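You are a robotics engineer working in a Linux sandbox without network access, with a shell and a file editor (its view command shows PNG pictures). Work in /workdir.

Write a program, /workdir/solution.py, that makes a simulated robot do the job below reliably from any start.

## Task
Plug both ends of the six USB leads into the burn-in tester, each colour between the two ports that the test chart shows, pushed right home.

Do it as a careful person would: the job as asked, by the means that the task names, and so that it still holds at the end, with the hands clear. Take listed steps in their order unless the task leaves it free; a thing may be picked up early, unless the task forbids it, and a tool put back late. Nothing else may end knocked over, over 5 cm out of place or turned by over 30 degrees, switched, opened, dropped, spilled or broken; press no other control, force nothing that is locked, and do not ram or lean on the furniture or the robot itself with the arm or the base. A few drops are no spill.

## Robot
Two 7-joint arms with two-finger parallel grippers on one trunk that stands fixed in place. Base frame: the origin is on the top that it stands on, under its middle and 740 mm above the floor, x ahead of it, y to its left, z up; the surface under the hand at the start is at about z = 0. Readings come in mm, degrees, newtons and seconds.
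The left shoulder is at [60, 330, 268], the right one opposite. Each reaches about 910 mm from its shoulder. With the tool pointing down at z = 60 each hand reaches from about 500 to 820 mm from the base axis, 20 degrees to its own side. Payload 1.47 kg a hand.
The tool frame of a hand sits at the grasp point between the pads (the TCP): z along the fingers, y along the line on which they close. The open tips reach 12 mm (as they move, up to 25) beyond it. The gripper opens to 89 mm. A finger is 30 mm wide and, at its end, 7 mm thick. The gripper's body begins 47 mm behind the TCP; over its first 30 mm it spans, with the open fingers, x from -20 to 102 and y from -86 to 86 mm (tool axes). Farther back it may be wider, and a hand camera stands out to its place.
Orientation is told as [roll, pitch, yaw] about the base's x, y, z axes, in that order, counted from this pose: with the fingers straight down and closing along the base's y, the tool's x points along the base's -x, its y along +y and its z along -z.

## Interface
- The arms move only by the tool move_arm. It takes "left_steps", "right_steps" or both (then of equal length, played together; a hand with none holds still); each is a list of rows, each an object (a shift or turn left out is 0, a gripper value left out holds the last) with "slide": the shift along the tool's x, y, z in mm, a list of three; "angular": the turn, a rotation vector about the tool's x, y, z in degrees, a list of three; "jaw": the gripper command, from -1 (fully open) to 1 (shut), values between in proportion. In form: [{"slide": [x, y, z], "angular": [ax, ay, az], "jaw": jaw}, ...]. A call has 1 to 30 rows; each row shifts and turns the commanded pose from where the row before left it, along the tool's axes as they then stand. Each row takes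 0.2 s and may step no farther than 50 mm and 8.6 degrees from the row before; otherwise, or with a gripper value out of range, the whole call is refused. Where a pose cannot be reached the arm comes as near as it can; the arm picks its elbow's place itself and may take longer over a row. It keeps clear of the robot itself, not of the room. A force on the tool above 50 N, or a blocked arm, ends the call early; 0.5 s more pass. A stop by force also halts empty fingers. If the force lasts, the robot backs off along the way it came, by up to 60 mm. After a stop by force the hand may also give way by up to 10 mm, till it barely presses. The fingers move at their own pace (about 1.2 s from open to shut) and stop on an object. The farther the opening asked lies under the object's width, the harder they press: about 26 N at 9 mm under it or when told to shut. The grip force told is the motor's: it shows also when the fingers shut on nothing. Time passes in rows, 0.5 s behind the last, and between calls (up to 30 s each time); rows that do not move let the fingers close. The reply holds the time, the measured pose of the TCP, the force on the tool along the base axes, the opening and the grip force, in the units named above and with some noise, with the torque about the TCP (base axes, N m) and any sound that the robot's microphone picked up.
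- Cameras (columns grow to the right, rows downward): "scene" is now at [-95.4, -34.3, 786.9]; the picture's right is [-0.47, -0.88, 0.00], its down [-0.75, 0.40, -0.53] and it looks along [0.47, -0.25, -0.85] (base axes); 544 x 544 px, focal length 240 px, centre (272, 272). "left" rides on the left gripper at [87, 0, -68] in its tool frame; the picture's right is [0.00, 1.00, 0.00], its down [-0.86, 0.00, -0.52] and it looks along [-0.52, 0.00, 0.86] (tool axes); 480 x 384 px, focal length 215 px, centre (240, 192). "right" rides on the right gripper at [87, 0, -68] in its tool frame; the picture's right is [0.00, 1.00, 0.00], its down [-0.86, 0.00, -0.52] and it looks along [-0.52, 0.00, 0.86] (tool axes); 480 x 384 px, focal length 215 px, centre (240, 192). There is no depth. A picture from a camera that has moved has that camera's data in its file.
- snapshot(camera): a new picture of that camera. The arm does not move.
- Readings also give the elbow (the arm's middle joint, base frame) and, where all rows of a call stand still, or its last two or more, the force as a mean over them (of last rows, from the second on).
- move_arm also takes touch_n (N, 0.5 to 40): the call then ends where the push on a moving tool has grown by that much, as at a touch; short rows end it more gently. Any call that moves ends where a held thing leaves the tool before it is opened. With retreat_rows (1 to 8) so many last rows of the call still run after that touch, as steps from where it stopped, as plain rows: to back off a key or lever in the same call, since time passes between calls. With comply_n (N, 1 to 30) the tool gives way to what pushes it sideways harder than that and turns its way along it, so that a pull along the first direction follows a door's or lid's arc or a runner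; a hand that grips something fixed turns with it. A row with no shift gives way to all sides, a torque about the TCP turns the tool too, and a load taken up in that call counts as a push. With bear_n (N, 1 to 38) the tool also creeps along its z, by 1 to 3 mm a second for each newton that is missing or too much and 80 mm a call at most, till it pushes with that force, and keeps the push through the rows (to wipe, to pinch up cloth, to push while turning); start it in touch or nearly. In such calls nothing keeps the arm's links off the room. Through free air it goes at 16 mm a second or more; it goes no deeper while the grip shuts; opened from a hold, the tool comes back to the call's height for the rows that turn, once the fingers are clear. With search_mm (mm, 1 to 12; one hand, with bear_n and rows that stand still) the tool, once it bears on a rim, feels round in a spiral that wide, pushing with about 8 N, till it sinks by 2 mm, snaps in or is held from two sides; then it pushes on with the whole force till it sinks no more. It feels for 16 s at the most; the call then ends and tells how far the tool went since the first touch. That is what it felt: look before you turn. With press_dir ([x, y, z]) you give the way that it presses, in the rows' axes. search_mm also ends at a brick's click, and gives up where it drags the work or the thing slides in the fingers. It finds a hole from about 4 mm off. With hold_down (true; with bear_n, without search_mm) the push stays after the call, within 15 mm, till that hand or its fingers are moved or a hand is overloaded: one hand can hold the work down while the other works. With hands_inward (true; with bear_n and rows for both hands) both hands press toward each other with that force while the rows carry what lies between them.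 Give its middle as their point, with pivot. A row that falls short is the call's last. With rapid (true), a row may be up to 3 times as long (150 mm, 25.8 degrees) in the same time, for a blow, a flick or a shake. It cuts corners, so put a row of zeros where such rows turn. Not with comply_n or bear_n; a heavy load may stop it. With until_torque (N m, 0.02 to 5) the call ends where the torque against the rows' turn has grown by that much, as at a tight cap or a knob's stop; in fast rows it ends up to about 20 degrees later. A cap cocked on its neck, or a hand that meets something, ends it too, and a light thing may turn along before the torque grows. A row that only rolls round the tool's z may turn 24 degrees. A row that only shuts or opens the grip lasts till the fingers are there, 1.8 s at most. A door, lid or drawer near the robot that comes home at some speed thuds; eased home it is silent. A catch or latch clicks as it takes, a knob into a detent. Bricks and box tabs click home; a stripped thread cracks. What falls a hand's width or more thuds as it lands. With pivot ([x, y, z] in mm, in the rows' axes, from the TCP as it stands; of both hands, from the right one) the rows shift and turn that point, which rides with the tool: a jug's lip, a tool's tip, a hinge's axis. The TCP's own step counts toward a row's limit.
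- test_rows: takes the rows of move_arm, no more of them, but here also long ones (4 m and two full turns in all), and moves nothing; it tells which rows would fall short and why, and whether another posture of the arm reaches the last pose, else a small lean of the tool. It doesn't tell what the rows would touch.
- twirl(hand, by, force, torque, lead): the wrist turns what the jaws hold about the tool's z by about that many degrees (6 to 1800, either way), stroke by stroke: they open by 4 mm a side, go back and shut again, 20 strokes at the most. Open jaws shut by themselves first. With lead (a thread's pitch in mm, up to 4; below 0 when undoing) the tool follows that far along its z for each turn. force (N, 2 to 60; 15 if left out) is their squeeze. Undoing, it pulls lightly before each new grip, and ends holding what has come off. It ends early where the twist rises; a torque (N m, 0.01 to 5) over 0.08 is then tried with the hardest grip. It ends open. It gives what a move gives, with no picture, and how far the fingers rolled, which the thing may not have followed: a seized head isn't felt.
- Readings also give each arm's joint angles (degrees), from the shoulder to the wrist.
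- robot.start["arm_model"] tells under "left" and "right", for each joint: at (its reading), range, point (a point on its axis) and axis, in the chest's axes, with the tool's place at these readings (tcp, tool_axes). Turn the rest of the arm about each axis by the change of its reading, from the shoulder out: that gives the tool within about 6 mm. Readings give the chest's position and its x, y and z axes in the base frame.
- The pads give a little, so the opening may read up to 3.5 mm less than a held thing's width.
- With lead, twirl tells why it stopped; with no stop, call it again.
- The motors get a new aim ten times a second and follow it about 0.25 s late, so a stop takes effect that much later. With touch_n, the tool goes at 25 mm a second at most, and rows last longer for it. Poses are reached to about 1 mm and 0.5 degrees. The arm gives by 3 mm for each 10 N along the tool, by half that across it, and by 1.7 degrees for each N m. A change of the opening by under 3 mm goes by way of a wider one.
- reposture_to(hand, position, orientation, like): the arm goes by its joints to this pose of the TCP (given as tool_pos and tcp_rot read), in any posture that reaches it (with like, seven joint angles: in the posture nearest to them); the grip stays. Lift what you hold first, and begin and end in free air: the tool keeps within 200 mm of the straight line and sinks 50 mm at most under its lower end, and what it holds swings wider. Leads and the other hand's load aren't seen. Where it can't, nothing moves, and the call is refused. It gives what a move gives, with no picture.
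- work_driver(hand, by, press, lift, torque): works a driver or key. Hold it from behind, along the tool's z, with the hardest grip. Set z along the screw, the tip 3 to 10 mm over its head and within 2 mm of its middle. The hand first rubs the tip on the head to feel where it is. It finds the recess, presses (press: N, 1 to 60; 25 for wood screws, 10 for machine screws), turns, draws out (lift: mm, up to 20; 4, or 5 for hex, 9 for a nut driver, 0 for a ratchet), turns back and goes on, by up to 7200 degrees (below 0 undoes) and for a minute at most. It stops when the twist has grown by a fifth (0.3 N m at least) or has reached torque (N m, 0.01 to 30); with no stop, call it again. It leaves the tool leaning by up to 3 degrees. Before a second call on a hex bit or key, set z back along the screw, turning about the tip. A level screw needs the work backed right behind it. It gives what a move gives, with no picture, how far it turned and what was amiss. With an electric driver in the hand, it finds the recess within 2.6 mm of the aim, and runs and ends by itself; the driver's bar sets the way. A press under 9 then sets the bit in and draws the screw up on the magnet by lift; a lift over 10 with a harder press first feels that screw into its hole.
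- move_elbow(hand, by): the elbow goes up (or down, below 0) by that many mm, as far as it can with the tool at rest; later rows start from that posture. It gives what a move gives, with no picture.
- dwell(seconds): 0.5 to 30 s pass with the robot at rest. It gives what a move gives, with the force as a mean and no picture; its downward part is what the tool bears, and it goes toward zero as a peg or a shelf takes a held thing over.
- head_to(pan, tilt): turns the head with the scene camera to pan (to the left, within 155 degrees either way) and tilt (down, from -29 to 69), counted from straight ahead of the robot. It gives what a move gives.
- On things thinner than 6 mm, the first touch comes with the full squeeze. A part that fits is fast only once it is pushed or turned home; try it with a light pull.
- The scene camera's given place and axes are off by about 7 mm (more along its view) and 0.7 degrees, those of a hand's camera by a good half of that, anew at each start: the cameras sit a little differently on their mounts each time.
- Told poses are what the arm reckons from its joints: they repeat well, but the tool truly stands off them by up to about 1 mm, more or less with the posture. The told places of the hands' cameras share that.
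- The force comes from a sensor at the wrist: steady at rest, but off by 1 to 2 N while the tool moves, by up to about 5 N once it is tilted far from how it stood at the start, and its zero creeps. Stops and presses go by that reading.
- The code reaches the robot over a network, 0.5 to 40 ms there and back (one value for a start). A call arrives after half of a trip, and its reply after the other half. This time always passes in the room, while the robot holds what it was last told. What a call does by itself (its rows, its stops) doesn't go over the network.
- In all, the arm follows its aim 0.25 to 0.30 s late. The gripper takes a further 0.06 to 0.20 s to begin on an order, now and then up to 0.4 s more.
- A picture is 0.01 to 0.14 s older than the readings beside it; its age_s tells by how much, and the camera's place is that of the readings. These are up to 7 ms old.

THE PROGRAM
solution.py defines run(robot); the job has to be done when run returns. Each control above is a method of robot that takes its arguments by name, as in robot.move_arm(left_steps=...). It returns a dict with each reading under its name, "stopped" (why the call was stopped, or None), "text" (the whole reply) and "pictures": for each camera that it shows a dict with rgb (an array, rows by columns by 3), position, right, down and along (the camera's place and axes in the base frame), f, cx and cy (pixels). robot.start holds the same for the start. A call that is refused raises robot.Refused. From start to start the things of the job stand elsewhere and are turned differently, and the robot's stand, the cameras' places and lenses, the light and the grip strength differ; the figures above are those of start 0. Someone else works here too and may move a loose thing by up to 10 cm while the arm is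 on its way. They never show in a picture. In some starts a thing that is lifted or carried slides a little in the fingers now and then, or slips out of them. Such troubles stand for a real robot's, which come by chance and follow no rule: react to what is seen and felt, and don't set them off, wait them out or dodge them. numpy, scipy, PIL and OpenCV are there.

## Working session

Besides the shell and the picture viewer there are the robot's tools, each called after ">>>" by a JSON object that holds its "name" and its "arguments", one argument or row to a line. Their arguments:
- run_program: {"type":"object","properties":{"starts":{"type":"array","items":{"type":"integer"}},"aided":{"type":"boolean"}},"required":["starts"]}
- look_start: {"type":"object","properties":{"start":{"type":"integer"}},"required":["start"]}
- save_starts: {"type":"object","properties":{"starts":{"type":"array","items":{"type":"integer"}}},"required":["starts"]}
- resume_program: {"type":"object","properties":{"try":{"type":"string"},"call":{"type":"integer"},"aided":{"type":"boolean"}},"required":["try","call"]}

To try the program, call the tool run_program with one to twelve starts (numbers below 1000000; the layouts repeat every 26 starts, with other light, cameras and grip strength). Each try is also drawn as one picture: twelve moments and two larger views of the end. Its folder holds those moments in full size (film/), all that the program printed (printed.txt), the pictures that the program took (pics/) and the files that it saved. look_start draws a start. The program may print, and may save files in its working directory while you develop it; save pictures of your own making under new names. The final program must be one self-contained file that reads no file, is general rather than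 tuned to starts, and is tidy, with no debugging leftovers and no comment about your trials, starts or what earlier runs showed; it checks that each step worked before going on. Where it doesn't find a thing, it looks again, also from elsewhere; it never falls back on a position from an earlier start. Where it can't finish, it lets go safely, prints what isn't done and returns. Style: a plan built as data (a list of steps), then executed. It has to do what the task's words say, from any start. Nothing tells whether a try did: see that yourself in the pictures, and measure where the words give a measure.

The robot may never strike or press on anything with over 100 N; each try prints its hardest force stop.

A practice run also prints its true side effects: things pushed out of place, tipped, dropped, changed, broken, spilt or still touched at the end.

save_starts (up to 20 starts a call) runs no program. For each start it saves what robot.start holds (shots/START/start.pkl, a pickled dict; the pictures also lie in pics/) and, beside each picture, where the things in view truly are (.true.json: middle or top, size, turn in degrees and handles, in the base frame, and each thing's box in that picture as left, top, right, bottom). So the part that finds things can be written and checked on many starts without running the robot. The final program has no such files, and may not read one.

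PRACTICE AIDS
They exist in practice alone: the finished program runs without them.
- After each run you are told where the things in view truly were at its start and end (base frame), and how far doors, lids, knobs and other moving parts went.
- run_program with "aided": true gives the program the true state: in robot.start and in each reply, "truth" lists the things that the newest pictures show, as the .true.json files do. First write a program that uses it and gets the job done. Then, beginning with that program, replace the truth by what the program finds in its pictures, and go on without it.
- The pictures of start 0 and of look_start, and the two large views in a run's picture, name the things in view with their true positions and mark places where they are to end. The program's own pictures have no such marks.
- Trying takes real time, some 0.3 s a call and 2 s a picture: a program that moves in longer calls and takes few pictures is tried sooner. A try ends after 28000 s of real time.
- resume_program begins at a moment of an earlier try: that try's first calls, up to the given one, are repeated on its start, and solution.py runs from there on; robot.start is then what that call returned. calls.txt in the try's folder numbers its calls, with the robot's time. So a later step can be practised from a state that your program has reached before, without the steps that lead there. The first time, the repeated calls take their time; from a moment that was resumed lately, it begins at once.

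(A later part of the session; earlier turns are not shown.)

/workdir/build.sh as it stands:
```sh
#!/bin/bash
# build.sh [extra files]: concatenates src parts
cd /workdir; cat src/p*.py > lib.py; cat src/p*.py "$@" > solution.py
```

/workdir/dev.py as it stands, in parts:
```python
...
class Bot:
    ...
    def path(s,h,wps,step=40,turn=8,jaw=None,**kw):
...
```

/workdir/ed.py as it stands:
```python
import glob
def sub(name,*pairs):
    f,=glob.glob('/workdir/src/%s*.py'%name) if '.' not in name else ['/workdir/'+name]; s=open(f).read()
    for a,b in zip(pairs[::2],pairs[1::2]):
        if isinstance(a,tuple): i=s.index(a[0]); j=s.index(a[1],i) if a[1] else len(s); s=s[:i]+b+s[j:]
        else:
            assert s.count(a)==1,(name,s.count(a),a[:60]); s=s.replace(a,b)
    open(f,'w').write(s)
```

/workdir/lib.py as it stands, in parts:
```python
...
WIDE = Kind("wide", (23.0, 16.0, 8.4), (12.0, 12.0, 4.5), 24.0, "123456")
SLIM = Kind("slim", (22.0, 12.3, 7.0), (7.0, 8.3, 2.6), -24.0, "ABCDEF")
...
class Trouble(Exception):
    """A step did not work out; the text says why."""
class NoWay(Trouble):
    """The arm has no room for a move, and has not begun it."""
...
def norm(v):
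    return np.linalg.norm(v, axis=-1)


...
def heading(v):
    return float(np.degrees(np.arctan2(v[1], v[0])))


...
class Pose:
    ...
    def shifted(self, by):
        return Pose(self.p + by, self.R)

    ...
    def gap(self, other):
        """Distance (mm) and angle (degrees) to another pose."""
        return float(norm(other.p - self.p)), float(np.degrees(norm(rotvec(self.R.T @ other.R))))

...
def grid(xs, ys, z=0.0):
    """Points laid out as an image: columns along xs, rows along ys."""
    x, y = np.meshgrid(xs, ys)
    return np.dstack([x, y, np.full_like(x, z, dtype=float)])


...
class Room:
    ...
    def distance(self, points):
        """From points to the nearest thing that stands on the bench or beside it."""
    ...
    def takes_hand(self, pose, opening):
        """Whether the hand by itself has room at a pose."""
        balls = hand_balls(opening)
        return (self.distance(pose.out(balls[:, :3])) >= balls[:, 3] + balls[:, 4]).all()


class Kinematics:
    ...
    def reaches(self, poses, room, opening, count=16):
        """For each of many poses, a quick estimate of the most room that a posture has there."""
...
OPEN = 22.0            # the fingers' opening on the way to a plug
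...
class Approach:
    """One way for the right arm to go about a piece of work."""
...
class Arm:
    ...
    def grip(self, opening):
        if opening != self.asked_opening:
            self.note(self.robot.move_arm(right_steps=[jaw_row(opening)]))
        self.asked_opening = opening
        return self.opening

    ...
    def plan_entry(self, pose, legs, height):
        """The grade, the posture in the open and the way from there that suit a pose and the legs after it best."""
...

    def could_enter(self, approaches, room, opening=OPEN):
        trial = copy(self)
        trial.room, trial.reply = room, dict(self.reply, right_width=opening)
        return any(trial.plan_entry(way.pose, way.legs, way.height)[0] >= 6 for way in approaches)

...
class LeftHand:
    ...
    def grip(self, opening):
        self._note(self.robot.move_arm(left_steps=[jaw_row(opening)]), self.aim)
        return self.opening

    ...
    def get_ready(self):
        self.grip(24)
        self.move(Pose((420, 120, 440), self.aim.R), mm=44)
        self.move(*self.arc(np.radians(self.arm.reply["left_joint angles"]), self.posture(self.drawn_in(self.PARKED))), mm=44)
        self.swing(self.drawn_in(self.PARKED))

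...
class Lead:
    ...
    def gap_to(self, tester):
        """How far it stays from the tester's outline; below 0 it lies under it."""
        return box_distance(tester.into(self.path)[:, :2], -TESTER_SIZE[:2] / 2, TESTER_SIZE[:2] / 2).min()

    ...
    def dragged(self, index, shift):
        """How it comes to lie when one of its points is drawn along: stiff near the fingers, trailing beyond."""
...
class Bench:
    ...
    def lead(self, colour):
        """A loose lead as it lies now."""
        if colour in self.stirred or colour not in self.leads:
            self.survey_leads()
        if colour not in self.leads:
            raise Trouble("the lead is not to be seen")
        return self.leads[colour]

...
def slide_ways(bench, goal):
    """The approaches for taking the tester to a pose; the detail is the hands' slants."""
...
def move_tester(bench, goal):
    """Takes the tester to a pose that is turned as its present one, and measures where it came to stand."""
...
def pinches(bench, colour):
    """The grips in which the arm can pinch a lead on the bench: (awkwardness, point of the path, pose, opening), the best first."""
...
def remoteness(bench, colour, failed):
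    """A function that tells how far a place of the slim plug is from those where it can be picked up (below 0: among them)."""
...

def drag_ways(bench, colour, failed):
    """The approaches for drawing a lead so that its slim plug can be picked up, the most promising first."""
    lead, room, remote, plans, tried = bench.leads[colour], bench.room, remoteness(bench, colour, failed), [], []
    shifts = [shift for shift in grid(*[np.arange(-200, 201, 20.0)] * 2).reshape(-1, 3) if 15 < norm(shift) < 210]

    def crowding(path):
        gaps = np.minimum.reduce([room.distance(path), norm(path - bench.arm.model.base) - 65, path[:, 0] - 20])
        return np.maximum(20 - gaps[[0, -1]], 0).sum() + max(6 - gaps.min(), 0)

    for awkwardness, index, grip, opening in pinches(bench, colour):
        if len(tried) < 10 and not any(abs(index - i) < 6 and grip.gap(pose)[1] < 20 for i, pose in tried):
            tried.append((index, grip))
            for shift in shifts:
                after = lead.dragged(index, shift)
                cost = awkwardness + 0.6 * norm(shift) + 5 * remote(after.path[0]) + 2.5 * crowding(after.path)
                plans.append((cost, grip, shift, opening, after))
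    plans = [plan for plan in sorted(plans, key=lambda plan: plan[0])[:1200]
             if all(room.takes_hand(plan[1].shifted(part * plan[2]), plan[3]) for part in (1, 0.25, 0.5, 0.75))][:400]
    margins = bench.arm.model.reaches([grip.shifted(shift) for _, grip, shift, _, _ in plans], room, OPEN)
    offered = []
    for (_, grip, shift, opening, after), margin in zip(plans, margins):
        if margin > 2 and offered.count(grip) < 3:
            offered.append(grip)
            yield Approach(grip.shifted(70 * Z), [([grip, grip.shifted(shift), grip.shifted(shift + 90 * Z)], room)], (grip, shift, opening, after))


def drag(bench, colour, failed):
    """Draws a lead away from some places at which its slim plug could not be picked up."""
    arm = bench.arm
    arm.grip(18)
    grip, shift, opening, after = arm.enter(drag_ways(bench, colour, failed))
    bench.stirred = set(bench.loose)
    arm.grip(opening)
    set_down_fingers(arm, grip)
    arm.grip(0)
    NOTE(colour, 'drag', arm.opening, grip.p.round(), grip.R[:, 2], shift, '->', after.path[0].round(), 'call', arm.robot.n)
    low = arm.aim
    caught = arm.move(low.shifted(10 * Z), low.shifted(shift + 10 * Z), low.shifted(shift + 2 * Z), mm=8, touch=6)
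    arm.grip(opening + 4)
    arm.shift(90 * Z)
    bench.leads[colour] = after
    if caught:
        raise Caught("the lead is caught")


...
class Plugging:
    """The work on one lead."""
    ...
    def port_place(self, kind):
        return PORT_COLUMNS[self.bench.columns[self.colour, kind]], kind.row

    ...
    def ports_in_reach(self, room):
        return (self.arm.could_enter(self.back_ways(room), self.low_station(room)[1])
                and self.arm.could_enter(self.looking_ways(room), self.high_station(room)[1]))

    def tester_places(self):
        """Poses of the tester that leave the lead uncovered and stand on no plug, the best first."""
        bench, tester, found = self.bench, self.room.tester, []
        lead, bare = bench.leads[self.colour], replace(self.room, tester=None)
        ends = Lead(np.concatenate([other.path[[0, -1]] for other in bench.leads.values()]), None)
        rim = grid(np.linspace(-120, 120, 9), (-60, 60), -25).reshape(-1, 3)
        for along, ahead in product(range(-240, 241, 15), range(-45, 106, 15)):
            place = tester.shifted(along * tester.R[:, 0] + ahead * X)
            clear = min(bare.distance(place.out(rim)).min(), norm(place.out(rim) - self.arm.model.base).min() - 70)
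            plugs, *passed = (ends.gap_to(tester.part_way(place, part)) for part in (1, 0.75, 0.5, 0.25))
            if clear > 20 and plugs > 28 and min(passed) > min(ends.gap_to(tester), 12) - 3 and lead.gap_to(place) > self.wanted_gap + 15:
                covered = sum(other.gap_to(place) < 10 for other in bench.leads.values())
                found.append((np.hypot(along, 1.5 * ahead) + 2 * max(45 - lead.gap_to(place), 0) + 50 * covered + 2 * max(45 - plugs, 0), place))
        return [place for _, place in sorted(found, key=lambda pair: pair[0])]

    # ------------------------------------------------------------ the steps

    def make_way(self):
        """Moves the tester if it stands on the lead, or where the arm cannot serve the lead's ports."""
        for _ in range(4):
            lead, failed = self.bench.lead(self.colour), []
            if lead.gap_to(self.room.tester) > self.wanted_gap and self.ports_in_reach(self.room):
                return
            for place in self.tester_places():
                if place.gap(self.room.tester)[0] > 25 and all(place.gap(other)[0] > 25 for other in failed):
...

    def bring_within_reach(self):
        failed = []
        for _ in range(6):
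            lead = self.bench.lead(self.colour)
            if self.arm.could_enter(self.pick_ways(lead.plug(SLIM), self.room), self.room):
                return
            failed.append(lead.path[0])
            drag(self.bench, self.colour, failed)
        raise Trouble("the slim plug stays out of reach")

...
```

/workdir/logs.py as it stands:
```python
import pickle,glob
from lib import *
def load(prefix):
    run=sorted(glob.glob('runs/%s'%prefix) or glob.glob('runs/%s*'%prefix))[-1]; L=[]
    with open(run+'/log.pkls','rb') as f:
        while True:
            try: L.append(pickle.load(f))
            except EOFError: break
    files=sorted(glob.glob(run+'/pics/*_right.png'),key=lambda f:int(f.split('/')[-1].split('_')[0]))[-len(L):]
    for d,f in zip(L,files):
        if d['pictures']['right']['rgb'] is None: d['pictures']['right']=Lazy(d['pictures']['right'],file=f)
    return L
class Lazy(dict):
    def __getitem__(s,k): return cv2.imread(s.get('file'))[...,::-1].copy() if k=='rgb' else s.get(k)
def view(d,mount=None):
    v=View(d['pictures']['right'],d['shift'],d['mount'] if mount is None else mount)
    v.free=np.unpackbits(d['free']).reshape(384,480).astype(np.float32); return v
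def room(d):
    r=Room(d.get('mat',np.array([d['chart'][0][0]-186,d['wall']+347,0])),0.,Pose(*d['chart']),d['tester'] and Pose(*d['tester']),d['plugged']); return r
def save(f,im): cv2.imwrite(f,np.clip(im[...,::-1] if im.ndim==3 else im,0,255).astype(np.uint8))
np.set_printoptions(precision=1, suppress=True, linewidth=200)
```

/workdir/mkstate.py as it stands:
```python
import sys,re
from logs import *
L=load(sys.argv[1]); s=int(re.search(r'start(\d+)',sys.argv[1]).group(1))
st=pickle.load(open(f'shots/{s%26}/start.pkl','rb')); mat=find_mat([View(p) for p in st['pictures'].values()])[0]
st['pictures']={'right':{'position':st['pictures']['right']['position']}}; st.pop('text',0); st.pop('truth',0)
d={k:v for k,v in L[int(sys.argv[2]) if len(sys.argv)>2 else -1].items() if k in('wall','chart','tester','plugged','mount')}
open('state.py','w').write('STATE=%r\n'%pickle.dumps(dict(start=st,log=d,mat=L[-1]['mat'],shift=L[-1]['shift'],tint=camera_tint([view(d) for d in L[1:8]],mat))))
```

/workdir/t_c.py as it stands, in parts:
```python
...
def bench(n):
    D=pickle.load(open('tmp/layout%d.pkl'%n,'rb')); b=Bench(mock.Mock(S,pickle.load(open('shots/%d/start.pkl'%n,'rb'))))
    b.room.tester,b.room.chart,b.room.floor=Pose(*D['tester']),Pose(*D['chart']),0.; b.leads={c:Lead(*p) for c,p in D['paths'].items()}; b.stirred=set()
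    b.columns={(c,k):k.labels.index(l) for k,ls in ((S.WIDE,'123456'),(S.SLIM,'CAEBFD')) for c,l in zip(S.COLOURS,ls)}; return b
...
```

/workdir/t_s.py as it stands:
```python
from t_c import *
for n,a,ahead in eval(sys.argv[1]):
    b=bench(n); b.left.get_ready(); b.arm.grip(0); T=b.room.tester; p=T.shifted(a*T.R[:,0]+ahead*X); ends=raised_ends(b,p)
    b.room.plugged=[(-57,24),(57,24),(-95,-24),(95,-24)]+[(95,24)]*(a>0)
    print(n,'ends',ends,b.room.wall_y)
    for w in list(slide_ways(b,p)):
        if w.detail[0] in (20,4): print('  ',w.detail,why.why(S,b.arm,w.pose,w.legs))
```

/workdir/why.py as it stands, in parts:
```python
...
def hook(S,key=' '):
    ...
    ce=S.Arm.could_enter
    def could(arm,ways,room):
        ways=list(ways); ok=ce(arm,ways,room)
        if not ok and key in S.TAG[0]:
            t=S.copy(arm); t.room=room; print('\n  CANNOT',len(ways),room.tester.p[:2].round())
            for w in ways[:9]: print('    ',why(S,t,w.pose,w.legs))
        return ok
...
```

```bash
cd /workdir && export OMP_NUM_THREADS=1 OPENBLAS_NUM_THREADS=1 && sed -i 's/if w.detail\[0\] in (20,4)/if w.detail[:2]==(20,4)/' t_s.py && sed -i 's/why.why(S,b.arm,w.pose,w.legs))/why.why(S,b.arm,w.pose,w.legs),b.arm.plan_entry(w.pose,w.legs,w.height)[0])/' t_s.py && python t_s.py "[(9,90,75),(9,105,45),(9,75,105),(9,45,60),(9,0,60)]"; python - <<'E'
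from logs import *
for r in ('030_start9',):
    L=load(r); d=L[-1]; print(d['mat'],d['wall'])
E
```

```text
9 ends [ True False] -495.1585332751274
   (20, 4, -15) -11 self0 leg2 [ 284 -310 42 ] q[-61 -31 70 162 43 55 -29 ] | -15 room15 leg4 [ 354 -400 42 ] q[-17 1 3 149 1 45 -13 ] -1.0
   (20, 4, 0) -5 self0 leg1 [ 277 -310 39 ] q[ -6 -28 15 179 23 29 -10 ] | -8 room15 leg5 [ 348 -400 259 ] q[-15 -35 -1 143 3 73 -14 ] -1.0
   (20, 4, -30) 1 room23 leg1 [ 290 -310 43 ] q[-90 -54 92 146 51 84 -42 ] | 0 other7 leg4 [ 361 -400 43 ] q[-118 -53 102 131 44 81 -48 ] 3.807761361450691
9 ends [ True False] -495.1585332751274
   (20, 4, -15) -8 self0 leg2 [ 284 -310 42 ] q[-60 -29 68 163 41 54 -27 ] | -14 room15 leg4 [ 324 -415 42 ] q[-84 -7 67 154 10 45 -23 ] -1.0
   (20, 4, 0) -7 room15 leg5 [ 317 -415 259 ] q[-30 -41 7 146 8 76 -24 ] | -7 self0 leg1 [ 277 -310 39 ] q[-11 -28 22 178 29 30 -14 ] -1.0
   (20, 4, -30) 1 room23 leg1 [ 290 -310 43 ] q[-90 -34 94 148 38 71 -30 ] | -5 room15 leg5 [ 330 -415 126 ] q[-102 -23 84 136 16 78 -31 ] 3.907978307572254
9 ends [ True False] -495.1585332751274
   (20, 4, -15) -6 room11 leg4 [ 385 -385 42 ] q[-10 5 -1 144 3 46 -10 ] | -7 room15 leg5 [ 385 -385 262 ] q[ -6 -15 -4 125 1 85 -8 ] -1.0
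   (20, 4, 0) -3 self0 leg1 [ 277 -310 39 ] q[ 0 -27 5 179 13 28 -4 ] | -4 room15 leg5 [ 378 -385 259 ] q[ -4 -30 -7 139 0 71 -7 ] -1.0
   (20, 4, -30) 1 room23 leg1 [ 290 -310 43 ] q[-90 -54 92 146 51 84 -42 ] | -3 room15 leg5 [ 391 -385 236 ] q[-99 -6 87 115 4 96 -13 ] 3.807761361450691
9 ends [ True False] -495.1585332751274
   (20, 4, -15) 2 room23 leg2 [ 284 -310 42 ] q[-52 -23 59 164 33 49 -22 ] | -0 room16 leg4 [ 342 -355 42 ] q[ 43 45 -66 127 -133 -61 127 ] 4.892801050125847
   (20, 4, 0) -2 room16 leg3 [ 335 -355 39 ] q[-132 -26 110 143 -132 -40 122 ] | -2 J4 leg1 [ 277 -310 39 ] q[ 4 -27 -1 179 8 28 -1 ] 3.1438336859703213
   (20, 4, -30) 1 room23 leg1 [ 290 -310 43 ] q[-90 -54 92 146 51 84 -42 ] | -1 room10 leg4 [ 348 -355 43 ] q[ -9 10 2 139 2 62 -6 ] 3.923475829084783
9 ends [False False] -495.1585332751274
   (20, 4, -15) 10 room40 leg4 [ 344 -310 42 ] q[-16 -2 17 153 8 44 -3 ] | 8 J7 leg5 [ 344 -310 262 ] q[-112 -17 100 111 -162 -82 163 ] 11.873698965865447
   (20, 4, 0) 6 self4 leg1 [ 277 -310 67 ] q[ -91 -21 77 154 -139 -40 134 ] | 5 self3 leg1 [ 277 -310 39 ] q[-103 -26 88 157 -126 -39 120 ] 10.20287971030898
   (20, 4, -30) 9 room27 leg1 [ 290 -310 43 ] q[ -5 1 6 151 6 58 -2 ] | 8 room9 leg0 [ 290 -310 263 ] q[ 4 -22 -4 132 4 100 2 ] 17.266538852442828
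[ 336.7 -148.2    0. ] -495.1585332751274
```

```bash
cd /workdir && export OMP_NUM_THREADS=1 OPENBLAS_NUM_THREADS=1 && cat > e1.py <<'E'
from ed import sub
sub('p3', 'def could_enter(self, approaches, room, opening=OPEN):', 'def could_enter(self, approaches, room, opening=OPEN, least=6):', '[0] >= 6 for way', '[0] >= least for way')
sub('p8c', ('    def tester_places', '        bench, tester, found'), '''    def tester_places(self):
        """Poses of the tester that leave the lead uncovered and stand on no plug, the best first."""
''', ('    # ------------------------------------------------------------ the steps\n', '    def bring_within_reach'), '''    def tester_goal(self):
        places = self.tester_places()
        for least in (6, 2.5):
            failed = [self.room.tester]
            for place in places:
                if all(place.gap(other)[0] > 20 for other in failed):
                    if self.arm.could_enter(slide_ways(self.bench, place), self.room, 0, least) and self.ports_in_reach(replace(self.room, tester=place)):
                        return place
                    failed.append(place)
        raise NoWay("there is no place for the tester")

    # ------------------------------------------------------------ the steps

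    def make_way(self):
        """Moves the tester if it stands on the lead, or where the arm cannot serve the lead's ports."""
        for _ in range(4):
            if self.bench.lead(self.colour).gap_to(self.room.tester) > self.wanted_gap and self.ports_in_reach(self.room):
                return
            move_tester(self.bench, self.tester_goal())
        raise Trouble("the tester is still in the way")

''')
sub('why.py', 'def could(arm,ways,room):', 'def could(arm,ways,room,*a):', 'ce(arm,ways,room)', 'ce(arm,ways,room,*a)')
E
python e1.py; ./build.sh harness.py; WHY="red lead: take the h" python t_mock.py 2 9 | cut -c1-250; WHY="n lead: bring the slim" python t_mock.py 4 14 | cut -c1-250 | head -20;  WHY="k lead: bring the slim" python t_mock.py 8 0 | cut -c1-250 | head -20
```

```text
2 [cpu 58 t 1044 gap 9] bla:drag(i0,tilt25,60,60) bla whi red:SLIDE(-19,-15)20/20/-15    WHY red lead: take the hanging wide plug the arm cannot get there -38 other12 leg1 [ 581 -113 256 ] q[ 25 57 17 26 -27 125 -27 ] | -112 miss leg1 [ 564 -100 256 
   WHY red lead: take the hanging wide plug the arm cannot get there -20 other12 leg1 [ 565 -101 256 ] q[ 22 51 24 39 -29 121 -21 ] | -40 other11 leg0 [492 -48 256 ] q[ 6 52 67 58 -45 124 3 ]
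   WHY red lead: take the hanging wide plug the arm cannot get there -18 other12 leg0 [529 -75 256 ] q[ 15 47 40 51 -33 119 -11 ] | -18 other11 leg0 [529 -75 256 ] q[ 13 48 44 51 -36 120 -9 ]
   WHY red lead: take the hanging wide plug the arm cannot get there 3 room45 leg2 [ 459 -132 82 ] q[ -0 23 22 113 6 65 33 ] | 3 room39 leg2 [ 459 -132 82 ] q[ -2 23 24 113 5 65 33 ]
   WHY red lead: take the hanging wide plug the arm cannot get there no posture at [529.7 -73.3 256. ]
   WHY red lead: take the hanging wide plug the arm cannot get there -14 other19 leg1 [ 486 -134 256 ] q[-76 -73 61 132 88 97 94 ] | -14 room9 leg1 [ 466 -162 256 ] q[ 48 -26 -30 144 8 34 138 ]
   WHY red lead: take the hanging wide plug the arm cannot get there -28 other19 leg1 [ 487 -132 256 ] q[-85 -84 58 127 90 110 96 ] | -46 room9 leg0 [ 467 -161 256 ] q[ 69 -30 -47 139 -13 42 155 ]
red yel:drag(i5,tilt25,120,-20) yel:drag(i1,tilt0,60,0) yel:drag(i20,tilt0,40,0) yel:drag(i14,tilt0,100,20) yel blu:drag(i8,tilt6,100,20) blu gre put:SLIDE(19,15)20/20/-15
9 [cpu 128 t 1043 gap 13] bla:drag(i5,tilt25,100,-20) bla whi yel:drag(i50,tilt0,100,160) yel:drag(i1,tilt0,40,-20) yel gre blu:drag(i5,tilt25,160,0) blu red:TILT(25,-105)20/4/-30 red put:SLIDE(-25,105)20/4/-30
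4 [cpu 74 t 1185 gap 13] bla:TILT(60,60)20/20/-15 bla whi:drag(i23,tilt25,200,20) whi yel blu 
  CANNOT 2 [ 306. -389.]
     -3 J5 leg1 [ 98 -172 27 ] q[ 35 -3 39 161 -174 -22 -108 ] | -8 self4 leg1 [ 98 -172 57 ] q[ 30 -13 39 161 -164 -30 -122 ]
     -4 J5 leg1 [ 98 -172 27 ] q[115 -3 -37 161 175 -22 87 ] | -8 miss leg1 [ 198 -172 247 ] q[ 33 -22 11 135 -175 -67 45 ]
   WHY green lead: bring the slim plug within reach the arm cannot get there -233 miss leg1 [ 209 -171 86 ] q[ -23 -13 62 149 -160 -37 -155 ]
   WHY green lead: bring the slim plug within reach the arm cannot get there -46 self4 leg1 [ 89 -171 72 ] q[ -20 -77 70 171 -111 -80 -8 ] | -46 pole7 leg1 [ 209 -171 26 ] q[-60 -78 88 162 -95 -79 -38 ]
   WHY green lead: bring the slim plug within reach the arm cannot get there -45 self4 leg1 [ 89 -171 72 ] q[ -22 -81 71 172 -110 -84 170 ] | -274 miss leg1 [ 229 -191 86 ] q[ -37 -15 67 149 -156 -37 -167 ]
   WHY green lead: bring the slim plug within reach the arm cannot get there -467 miss leg1 [ 249 -211 26 ] q[ -88 -14 111 151 -149 -27 -175 ]
   WHY green lead: bring the slim plug within reach the arm cannot get there -46 self4 leg1 [ 89 -171 72 ] q[ -21 -80 71 172 -110 -82 -10 ] | -48 self3 leg1 [ 89 -171 26 ] q[ -9 -22 71 167 -133 -29 21 ]
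   WHY green lead: bring the slim plug within reach the arm cannot get there -48 self3 leg1 [ 89 -171 26 ] q[ -8 -21 71 166 -135 -28 23 ] | -48 self4 leg1 [ 89 -171 72 ] q[ -16 -63 67 170 -117 -68 -2 ]
   WHY green lead: bring the slim plug within reach the arm cannot get there -40 self4 leg1 [ 117 -172 72 ] q[ -30 -76 71 170 -111 -79 159 ] | -797 miss leg1 [ 229 -188 26 ] q[ 27 7 14 149 -175 -25 -135 ]
   WHY green lead: bring the slim plug within reach the arm cannot get there -41 self4 leg1 [ 117 -172 72 ] q[ -28 -70 70 169 -113 -74 162 ] | -642 miss leg1 [ 224 -199 26 ] q[ 29 5 11 151 -175 -24 -138 ]
   WHY green lead: bring the slim plug within reach the arm cannot get there 0 J5 leg1 [ 206 -171 30 ] q[ 13 25 18 135 -171 -43 -154 ] | -1 J7 leg1 [ 206 -171 30 ] q[ 39 24 -13 136 -155 -45 -172 ]
   WHY green lead: bring the slim plug within reach the arm cannot get there 7 J4 leg1 [ 212 -171 30 ] q[102 5 -6 170 111 -26 -13 ] | 6 self0 leg1 [ 182 -171 30 ] q[ 85 6 20 169 117 -29 -10 ]
   WHY green lead: bring the slim plug within reach the arm cannot get there 6 room30 leg1 [ 206 -171 30 ] q[ 78 38 -59 141 -130 -59 -20 ] | 3 self12 leg0 [ 86 -171 100 ] q[ 30 -3 13 155 -155 -48 26 ]
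   WHY green lead: bring the slim plug within reach the arm cannot get there -40 self4 leg1 [ 117 -172 72 ] q[ -30 -74 71 170 -112 -77 160 ] | -48 pole7 leg1 [ 224 -186 26 ] q[-65 -75 88 162 -96 -76 133 ]
   WHY green lead: bring the slim plug within reach the arm cannot get there 6 room35 leg1 [ 262 -173 27 ] q[ 149 -23 -104 148 141 -28 71 ] | 0 J5 leg1 [ 262 -173 27 ] q[ 19 9 11 145 -171 -24 14 ]
   WHY green lead: bring the slim plug within reach the arm cannot get there -39 self3 leg1 [ 117 -172 26 ] q[ -10 -8 72 161 -161 -23 44 ] | -40 self4 leg1 [ 117 -172 72 ] q[ -29 -72 70 170 -112 -76 -19 ]
   WHY green lead: bring the slim plug within reach the arm cannot get there 6 room25 leg1 [ 262 -173 27 ] q[ 148 -23 -103 148 140 -28 -108 ] | -0 J5 leg1 [ 262 -173 117 ] q[ 29 -4 1 142 -171 -41 -163 ]
   WHY green lead: bring the slim plug within reach the arm cannot get there -41 self4 leg1 [ 117 -172 72 ] q[ -27 -67 69 169 -114 -71 -17 ] | -42 self3 leg1 [ 117 -172 26 ] q[ -17 -14 74 163 -146 -25 24 ]
8 [cpu 42 t 998 gap 13] red whi yel:drag(i1,tilt0,80,40) yel blu gre bla:TILT(-5,105)20/20/-15 
  CANNOT 2 [ 261. -209.]
     -38 self4 leg1 [ 120 -403 57 ] q[ -73 -26 14 174 -169 -32 102 ] | -57 self10 leg1 [ 177 -403 178 ] q[ -90 -46 32 158 -155 -65 95 ]
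     -37 self4 leg1 [ 120 -403 57 ] q[-15 -28 -22 174 161 -33 -26 ] | -61 self17 leg1 [ 177 -403 178 ] q[ -93 -47 33 158 -154 -66 -88 ]
   WHY black lead: bring the slim plug within reach the arm cannot get there -19 room11 leg1 [ 283 -519 27 ] q[ 96 -28 -129 132 151 -38 -24 ] | -56 room9 leg1 [ 283 -519 117 ] q[ 71 -72 -79 136 117 -83 15 ]
   WHY black lead: bring the slim plug within reach the arm cannot get there -9 room11 leg1 [ 318 -528 26 ] q[ 99 -31 -124 131 137 -39 -10 ] | -37 room9 leg1 [ 318 -528 26 ] q[ 85 -50 -104 135 114 -54 10 ]
   WHY black lead: bring the slim plug within reach the arm cannot get there -21 room11 leg1 [ 303 -519 27 ] q[ 100 -30 -131 128 151 -39 -22 ] | -55 room9 leg1 [ 303 -519 27 ] q[ 79 -64 -97 135 111 -66 14 ]
   WHY black lead: bring the slim plug within reach the arm cannot get there -10 room11 leg1 [ 303 -499 27 ] q[ 99 -29 -127 131 149 -38 -17 ] | -40 room9 leg1 [ 303 -499 27 ] q[ 82 -51 -102 136 119 -54 11 ]
bla:drag(i23,tilt0,140,-120)    WHY black lead: bring the slim plug within reach the arm cannot get there -7 self9 leg1 [ 66 -467 234 ] q[-100 -34 -9 149 -170 -70 69 ] | -11 pole9 leg0 [ 66 -467 234 ] q[-104 -75 -6 164 9 95 -104 ]
   WHY black lead: bring the slim plug within reach the arm cannot get there -71 self9 leg0 [ 66 -407 234 ] q[-43 -67 -26 157 169 -79 126 ]
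bla put:SLIDE(5,-105)20/20/-15
0 [cpu 55 t 975 gap 13] blu whi gre yel:drag(i11,tilt0,40,60) yel bla:TILT(-27,135)4/20/-15 bla red:TILT(-51,-225)4/4/-15 red:drag(i41,tilt0,80,120) red put:SLIDE(77,90)20/4/-15
```

```bash
cd /workdir && export OMP_NUM_THREADS=1 OPENBLAS_NUM_THREADS=1 && cat > t_d.py <<'E'
from t_c import *
b=bench(4); b.left.get_ready(); b.arm.grip(18); c='green'; b.room.tester=b.room.tester.shifted((60,60,0)); b.leads={k:b.leads[k] for k in (c,'red')}
b.room.plugged=[Plugging(b,o).port_place(k) for k in (WIDE,SLIM) for o in ('black','white','yellow','blue')]
print(b.leads[c].path[::17], b.leads['red'].path[::34], b.mat)
seen=[]
for cost,i,g,op in pinches(b,c):
    if seen.count(i)>=2: continue
    seen.append(i); sh=np.array([100,-20,0.]); w=Approach(g.shifted(70*Z),[([g,g.shifted(sh),g.shifted(sh+90*Z)],b.room)],0)
    print(round(cost),i,g.p.round(),g.R[:,2],round(heading(g.R[:,0])),round(b.arm.plan_entry(w.pose,w.legs,280)[0]),why.why(S,b.arm,w.pose,w.legs)[:130])
r=remoteness(b,c,[b.leads[c].path[0]])
for x in range(60,400,25): print(x,''.join('#' if r(np.array([x,y,0.]))<0 else '.' for y in range(-400,-100,25)))
E
python t_d.py
```

```text
[[  84.7 -170.8    4. ]
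 [ 153.2 -169.     4. ]
 [ 221.4 -171.4    4. ]
 [ 288.6 -179.4    4. ]
 [ 356.8 -174.3    4. ]] [[ 136.5 -422.7    4. ]
 [ 268.6 -392.2    4. ]
 [ 402.3 -364.7    4. ]] [ 286.2 -451.2    0. ]
2 1 [  89. -171.   26.] [ 0.  0. -1.] -4 -1 -48 self3 leg1 [ 89 -171 26 ] q[ -8 -21 71 166 -135 -28 -156 ] | -113 miss leg1 [ 189 -191 26 ] q[ -53 -16 87 159 -143 -27 -175 ]
4 1 [  89. -171.   26.] [ 0.  0. -1.] 176 -1 -45 self4 leg1 [ 89 -171 72 ] q[ -22 -83 72 172 -109 -86 -11 ] | -48 self3 leg1 [ 89 -171 26 ] q[ -10 -24 71 167 -130 -30 18 ]
31 8 [ 117. -172.   26.] [ 0.  0. -1.] 0 -1 -40 self4 leg1 [ 117 -172 72 ] q[ -30 -74 71 170 -112 -77 160 ] | -41 self3 leg1 [ 117 -172 26 ] q[ -16 -12 74 162 -150 -24 -150 ]
38 8 [ 117. -172.   26.] [ 0.  0. -1.] -180 -1 -40 self4 leg1 [ 117 -172 72 ] q[ -30 -74 71 170 -111 -78 -20 ] | -42 self3 leg1 [ 117 -172 26 ] q[ -17 -14 74 163 -146 -25 24 ]
56 11 [ 129. -172.   26.] [ 0.  0. -1.] 4 -1 -36 self4 leg1 [ 129 -172 72 ] q[ -32 -68 70 168 -113 -72 155 ] | -48 pole7 leg1 [ 204 -187 26 ] q[-61 -78 88 165 -95 -79 130 ]
60 14 [ 142. -173.   27.] [-0.   0.1 -1. ] -173 -17 0 self3 leg1 [ 142 -173 27 ] q[ 21 -6 26 163 -158 -19 19 ] | -1 J5 leg1 [ 242 -193 117 ] q[ 31 -10 -2 147 -172 -40 16 ]
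60 11 [ 129. -175.   27.] [-0.   0.1 -1. ] -176 -28 11 self3 leg1 [ 129 -175 27 ] q[121 -13 -49 165 157 -19 89 ] | 1 J5 leg1 [ 229 -195 117 ] q[ 23 -12 6 150 -170 -40 17 ]
61 14 [ 142. -173.   27.] [-0.   0.1 -1. ] 7 -27 13 J4 leg1 [ 142 -173 27 ] q[127 -13 -58 164 154 -20 -94 ] | -0 J7 leg1 [ 242 -193 27 ] q[ 15 5 12 151 -168 -22 -171 ]
64 17 [ 154. -172.   27.] [-0.   0.1 -1. ] 7 -21 14 room23 leg1 [ 254 -192 27 ] q[ 140 -22 -97 152 140 -27 -109 ] | -2 J5 leg1 [ 254 -192 27 ] q[ 6 8 22 148 -173 -23 -166 ]
64 17 [ 154. -172.   27.] [-0.   0.1 -1. ] -173 -20 14 room30 leg1 [ 254 -192 27 ] q[140 -22 -97 152 140 -27 71 ] | 1 J5 leg1 [ 254 -192 117 ] q[ 18 -8 9 145 -170 -41 11 ]
72 20 [ 166. -170.   27.] [-0.   0.1 -1. ] 7 3 5 J5 leg1 [ 166 -170 27 ] q[ 128 -9 -71 159 166 -19 -117 ] | 0 J7 leg1 [ 266 -190 27 ] q[ 16 9 9 146 -169 -24 -171 ]
72 20 [ 166. -170.   27.] [-0.   0.1 -1. ] -173 -3 1 J5 leg1 [ 266 -190 117 ] q[ 17 -6 9 143 -170 -41 12 ] | -36 self3 leg1 [ 166 -170 27 ] q[ -50 -50 82 171 -100 -56 -48 ]
79 23 [ 177. -169.   27.] [-0.   0.1 -1. ] 2 6 8 J5 leg1 [ 177 -169 27 ] q[ 134 -10 -78 158 163 -20 -111 ] | -29 self3 leg1 [ 177 -169 27 ] q[ -52 -43 81 169 -103 -50 137 ]
79 23 [ 177. -163.   27.] [ 0.  -0.1 -1. ] 2 -1 -2 room23 leg1 [ 252 -178 27 ] q[ 94 -24 -63 168 -48 37 73 ] | -2 self0 leg1 [ 177 -163 27 ] q[ 35 -25 31 178 19 31 44 ]
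87 26 [ 189. -169.   27.] [ 0.   0.1 -1. ] -5 9 -0 J5 leg1 [ 289 -189 27 ] q[ 16 11 9 143 -171 -24 -158 ] | -2 J4 leg1 [ 189 -169 50 ] q[ 92 -76 -76 179 -77 71 97 ]
87 26 [ 190. -164.   27.] [-0.  -0.1 -1. ] -5 -1 -2 room23 leg1 [ 265 -179 27 ] q[ 91 -19 -60 167 -40 34 73 ] | -3 J7 leg1 [ 290 -184 27 ] q[ -95 -27 121 137 -148 -36 -174 ]
88 29 [ 201. -168.   26.] [ 0.  0. -1.] -9 -1 -2 room23 leg1 [ 301 -188 26 ] q[ 71 -11 -46 167 -21 22 54 ] | -2 J4 leg1 [ 201 -168 26 ] q[ 65 -24 -26 179 -25 24 73 ]
88 29 [ 201. -168.   26.] [ 0.  0. -1.] 171 -1 -2 room30 leg1 [ 301 -188 26 ] q[ 72 -11 -48 167 -22 22 -125 ] | -2 J4 leg1 [ 201 -168 26 ] q[ 67 -24 -29 179 -28 25 -105 ]
90 32 [ 213. -170.   26.] [ 0.  0. -1.] -9 -1 -8 room23 leg1 [ 313 -190 26 ] q[ 88 -13 -67 164 -31 24 59 ] | -9 self0 leg1 [ 213 -170 26 ] q[ 25 -23 32 178 29 25 37 ]
90 32 [ 213. -170.   26.] [ 0.  0. -1.] 171 -1 -8 room30 leg1 [ 313 -190 26 ] q[ 91 -15 -71 164 -35 25 -118 ] | -9 self0 leg1 [ 213 -170 26 ] q[ 25 -23 31 178 29 25 -143 ]
97 35 [ 225. -172.   26.] [ 0.  0. -1.] -10 -1 -8 room23 leg1 [ 325 -192 26 ] q[ 93 -12 -72 162 -29 24 59 ] | -15 self0 leg1 [ 225 -172 26 ] q[ 13 -23 43 176 37 26 31 ]
97 35 [ 225. -172.   26.] [ 0.  0. -1.] 170 -1 -8 room30 leg1 [ 325 -192 26 ] q[ 89 -11 -68 163 -25 23 -124 ] | -9 self0 leg1 [ 225 -172 26 ] q[-27 35 88 156 119 -41 125 ]
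120 38 [ 237. -175.   26.] [ 0.  0. -1.] -15 -1 -9 room23 leg1 [ 312 -190 26 ] q[ 85 -12 -63 165 -28 23 63 ] | -15 self0 leg1 [ 237 -175 26 ] q[-30 52 90 157 107 -56 -44 ]
120 38 [ 237. -175.   26.] [ 0.  0. -1.] 165 -1 -9 room30 leg1 [ 312 -190 26 ] q[ 83 -12 -61 165 -26 23 -117 ] | -12 self0 leg1 [ 237 -175 26 ] q[ 9 -21 44 174 36 25 -147 ]
126 41 [ 248. -181.   27.] [ 0.   0.1 -1. ] 163 10 3 room30 leg1 [ 323 -196 27 ] q[ 147 -26 -111 142 137 -30 87 ] | 3 J4 leg1 [ 248 -181 50 ] q[ 83 -48 -68 174 -63 44 -88 ]
127 41 [ 249. -178.   26.] [ 0.  0. -1.] -17 -1 -5 room23 leg1 [ 324 -193 26 ] q[ 88 -11 -67 163 -26 23 62 ] | -6 pole7 leg0 [ 249 -178 96 ] q[ -63 -56 76 151 -119 -67 164 ]
132 44 [ 260. -184.   27.] [ 0.   0.1 -1. ] 172 8 3 room30 leg1 [ 310 -194 27 ] q[ 88 -21 -75 167 -43 22 -118 ] | 2 J5 leg1 [ 260 -184 74 ] q[-63 10 100 147 169 -31 54 ]
134 44 [ 260. -182.   26.] [ 0.  0. -1.] 172 -1 -6 room30 leg1 [ 310 -192 26 ] q[ -10 -9 44 166 17 22 -155 ] | -6 self0 leg1 [ 260 -182 26 ] q[ -0 -18 47 172 33 24 -158 ]
139 47 [ 273. -184.   27.] [-0.   0.1 -1. ] -176 3 1 room30 leg1 [ 323 -194 27 ] q[ 87 -15 -71 165 -25 20 -144 ] | 0 J5 leg0 [ 273 -184 97 ] q[ 29 -1 -2 143 -171 -37 16 ]
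141 47 [ 273. -182.   26.] [ 0.  0. -1.] -176 -1 -7 room30 leg1 [ 323 -192 26 ] q[ 98 -17 -79 162 -39 27 -128 ] | -10 miss leg1 [ 373 -202 116 ] q[ -18 -20 41 152 19 44 -175 ]
148 50 [ 285. -183.   27.] [-0.   0.1 -1. ] 9 -1 -1 room23 leg1 [ 335 -193 27 ] q[-13 -5 41 162 26 21 -5 ] | -1 self0 leg1 [ 285 -183 27 ] q[ -8 -15 47 169 42 24 -10 ]
148 50 [ 285. -183.   27.] [-0.   0.1 -1. ] -171 -1 -1 room30 leg1 [ 335 -193 27 ] q[ 96 -16 -81 162 -27 22 -148 ] | -1 self0 leg1 [ 285 -183 27 ] q[-42 76 91 153 96 -72 101 ]
157 53 [ 297. -181.   27.] [-0.   0.1 -1. ] -169 -1 -4 room30 leg1 [ 322 -186 27 ] q[ 95 -18 -79 164 -32 22 -144 ] | -10 miss leg1 [ 397 -201 87 ] q[ 80 -15 -63 151 -13 36 -163 ]
157 53 [ 296. -178.   26.] [ 0.  0. -1.] -169 -1 -12 room30 leg1 [ 346 -188 26 ] q[ 109 -14 -90 158 -34 26 -140 ] | -14 miss leg1 [ 396 -198 26 ] q[ 58 6 -35 151 9 24 -175 ]
165 56 [ 308. -176.   26.] [ 0.  0. -1.] -171 -1 -19 room30 leg1 [ 333 -181 26 ] q[ 106 -14 -85 160 -34 26 -136 ] | -22 self0 leg1 [ 308 -176 26 ] q[-45 -58 89 158 76 61 152 ]
188 56 [ 309. -178.   27.] [-0.   0.1 -1. ] 9 -1 -11 room23 leg1 [ 334 -183 27 ] q[-27 -6 58 162 30 22 -6 ] | -28 self0 leg1 [ 309 -178 27 ] q[-48 -58 87 160 81 64 -35 ]
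227 59 [ 323. -174.   30.] [ 0.4  0.  -0.9] -177 -1 -18 room30 leg1 [ 348 -179 30 ] q[ -70 -11 93 155 -126 -2 -31 ] | -18 self2 leg1 [ 323 -174 53 ] q[ -80 60 100 170 -102 64 -81 ]
227 59 [ 323. -174.   30.] [ 0.4  0.  -0.9] 3 -1 -18 room23 leg1 [ 348 -179 30 ] q[ -70 -12 94 154 -128 -2 151 ] | -22 self2 leg1 [ 323 -174 53 ] q[ -78 72 97 171 -106 74 97 ]
60 ............
85 ............
110 ............
135 ............
160 ............
185 ............
210 .........#..
235 ........#...
260 ........#...
285 ........#...
310 ............
335 ............
360 ............
385 .......#....
```

```bash
cd /workdir && export OMP_NUM_THREADS=1 OPENBLAS_NUM_THREADS=1 && cat > e1.py <<'E'
from ed import sub
sub('p8b', ('def drag_ways', 'def drag(bench'), '''def drag_plans(bench, lead, pinch, remote, farthest):
    """The cheapest ways of drawing a lead from one pinch: (cost, grip, shift, opening, the lead afterwards)."""
    (awkwardness, index, grip, opening), room, plans = pinch, bench.room, []
    for shift in grid(*[np.arange(-200, 201, 20.0)] * 2).reshape(-1, 3):
        if 15 < norm(shift) < farthest:
            after = lead.dragged(index, shift)
            gaps = np.minimum.reduce([room.distance(after.path), norm(after.path - bench.arm.model.base) - 65, after.path[:, 0] - 20])
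            crowding = np.maximum(20 - gaps[[0, -1]], 0).sum() + max(6 - gaps.min(), 0)
            plans.append((awkwardness + 0.6 * norm(shift) + 5 * remote(after.path[0]) + 2.5 * crowding, grip, shift, opening, after))
    plans = [plan for plan in sorted(plans, key=lambda plan: plan[0])[:120]
             if all(room.takes_hand(grip.shifted(part * plan[2]), opening) for part in (1, 0.25, 0.5, 0.75))][:40]
    margins = bench.arm.model.reaches([grip.shifted(plan[2]) for plan in plans], room, OPEN)
    return [plan for plan, margin in zip(plans, margins) if margin > 2][:3]


def drag_ways(bench, colour, failed):
    """The approaches for drawing a lead so that its slim plug can be picked up: in one go, or else a part of the way."""
    remote, possible = remoteness(bench, colour, failed), pinches(bench, colour)
    for count, spacing, farthest in ((10, 6, 210), (36, 1, 110)):
        tried = []
        for pinch in possible:
            if not any(abs(pinch[1] - index) < spacing and pinch[2].gap(grip)[1] < 20 for _, index, grip, _ in tried):
                tried.append(pinch)
        plans = [plan for pinch in tried[:count] for plan in drag_plans(bench, bench.leads[colour], pinch, remote, farthest)]
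        for _, grip, shift, opening, after in sorted(plans, key=lambda plan: plan[0]):
            yield Approach(grip.shifted(70 * Z), [([grip, grip.shifted(shift), grip.shifted(shift + 90 * Z)], bench.room)], (grip, shift, opening, after))


''')
E
python e1.py; ./build.sh harness.py; python t_mock.py 4 8 | cut -c1-400; (timeout 1500 python t_mock.py > tmp/mock.txt 2>&1 &)
```

```text
4 [cpu 83 t 1512 gap 13] bla:TILT(60,60)20/20/-15 bla whi:drag(i23,tilt25,200,20) whi yel blu gre:drag(i23,tilt6,100,-20) gre:drag(i1,tilt7,60,-20) gre:drag(i1,tilt0,40,0) gre:drag(i4,tilt25,100,-20) gre red:TILT(1,-165)27/4/-15 red:drag(i11,tilt0,-60,-140) red put:SLIDE(-61,105)27/4/-15
8 [cpu 37 t 991 gap 13] red whi yel:drag(i1,tilt0,80,40) yel blu gre bla:TILT(-5,105)20/20/-15 bla:drag(i23,tilt0,140,-120) bla put:SLIDE(5,-105)20/20/-15
```

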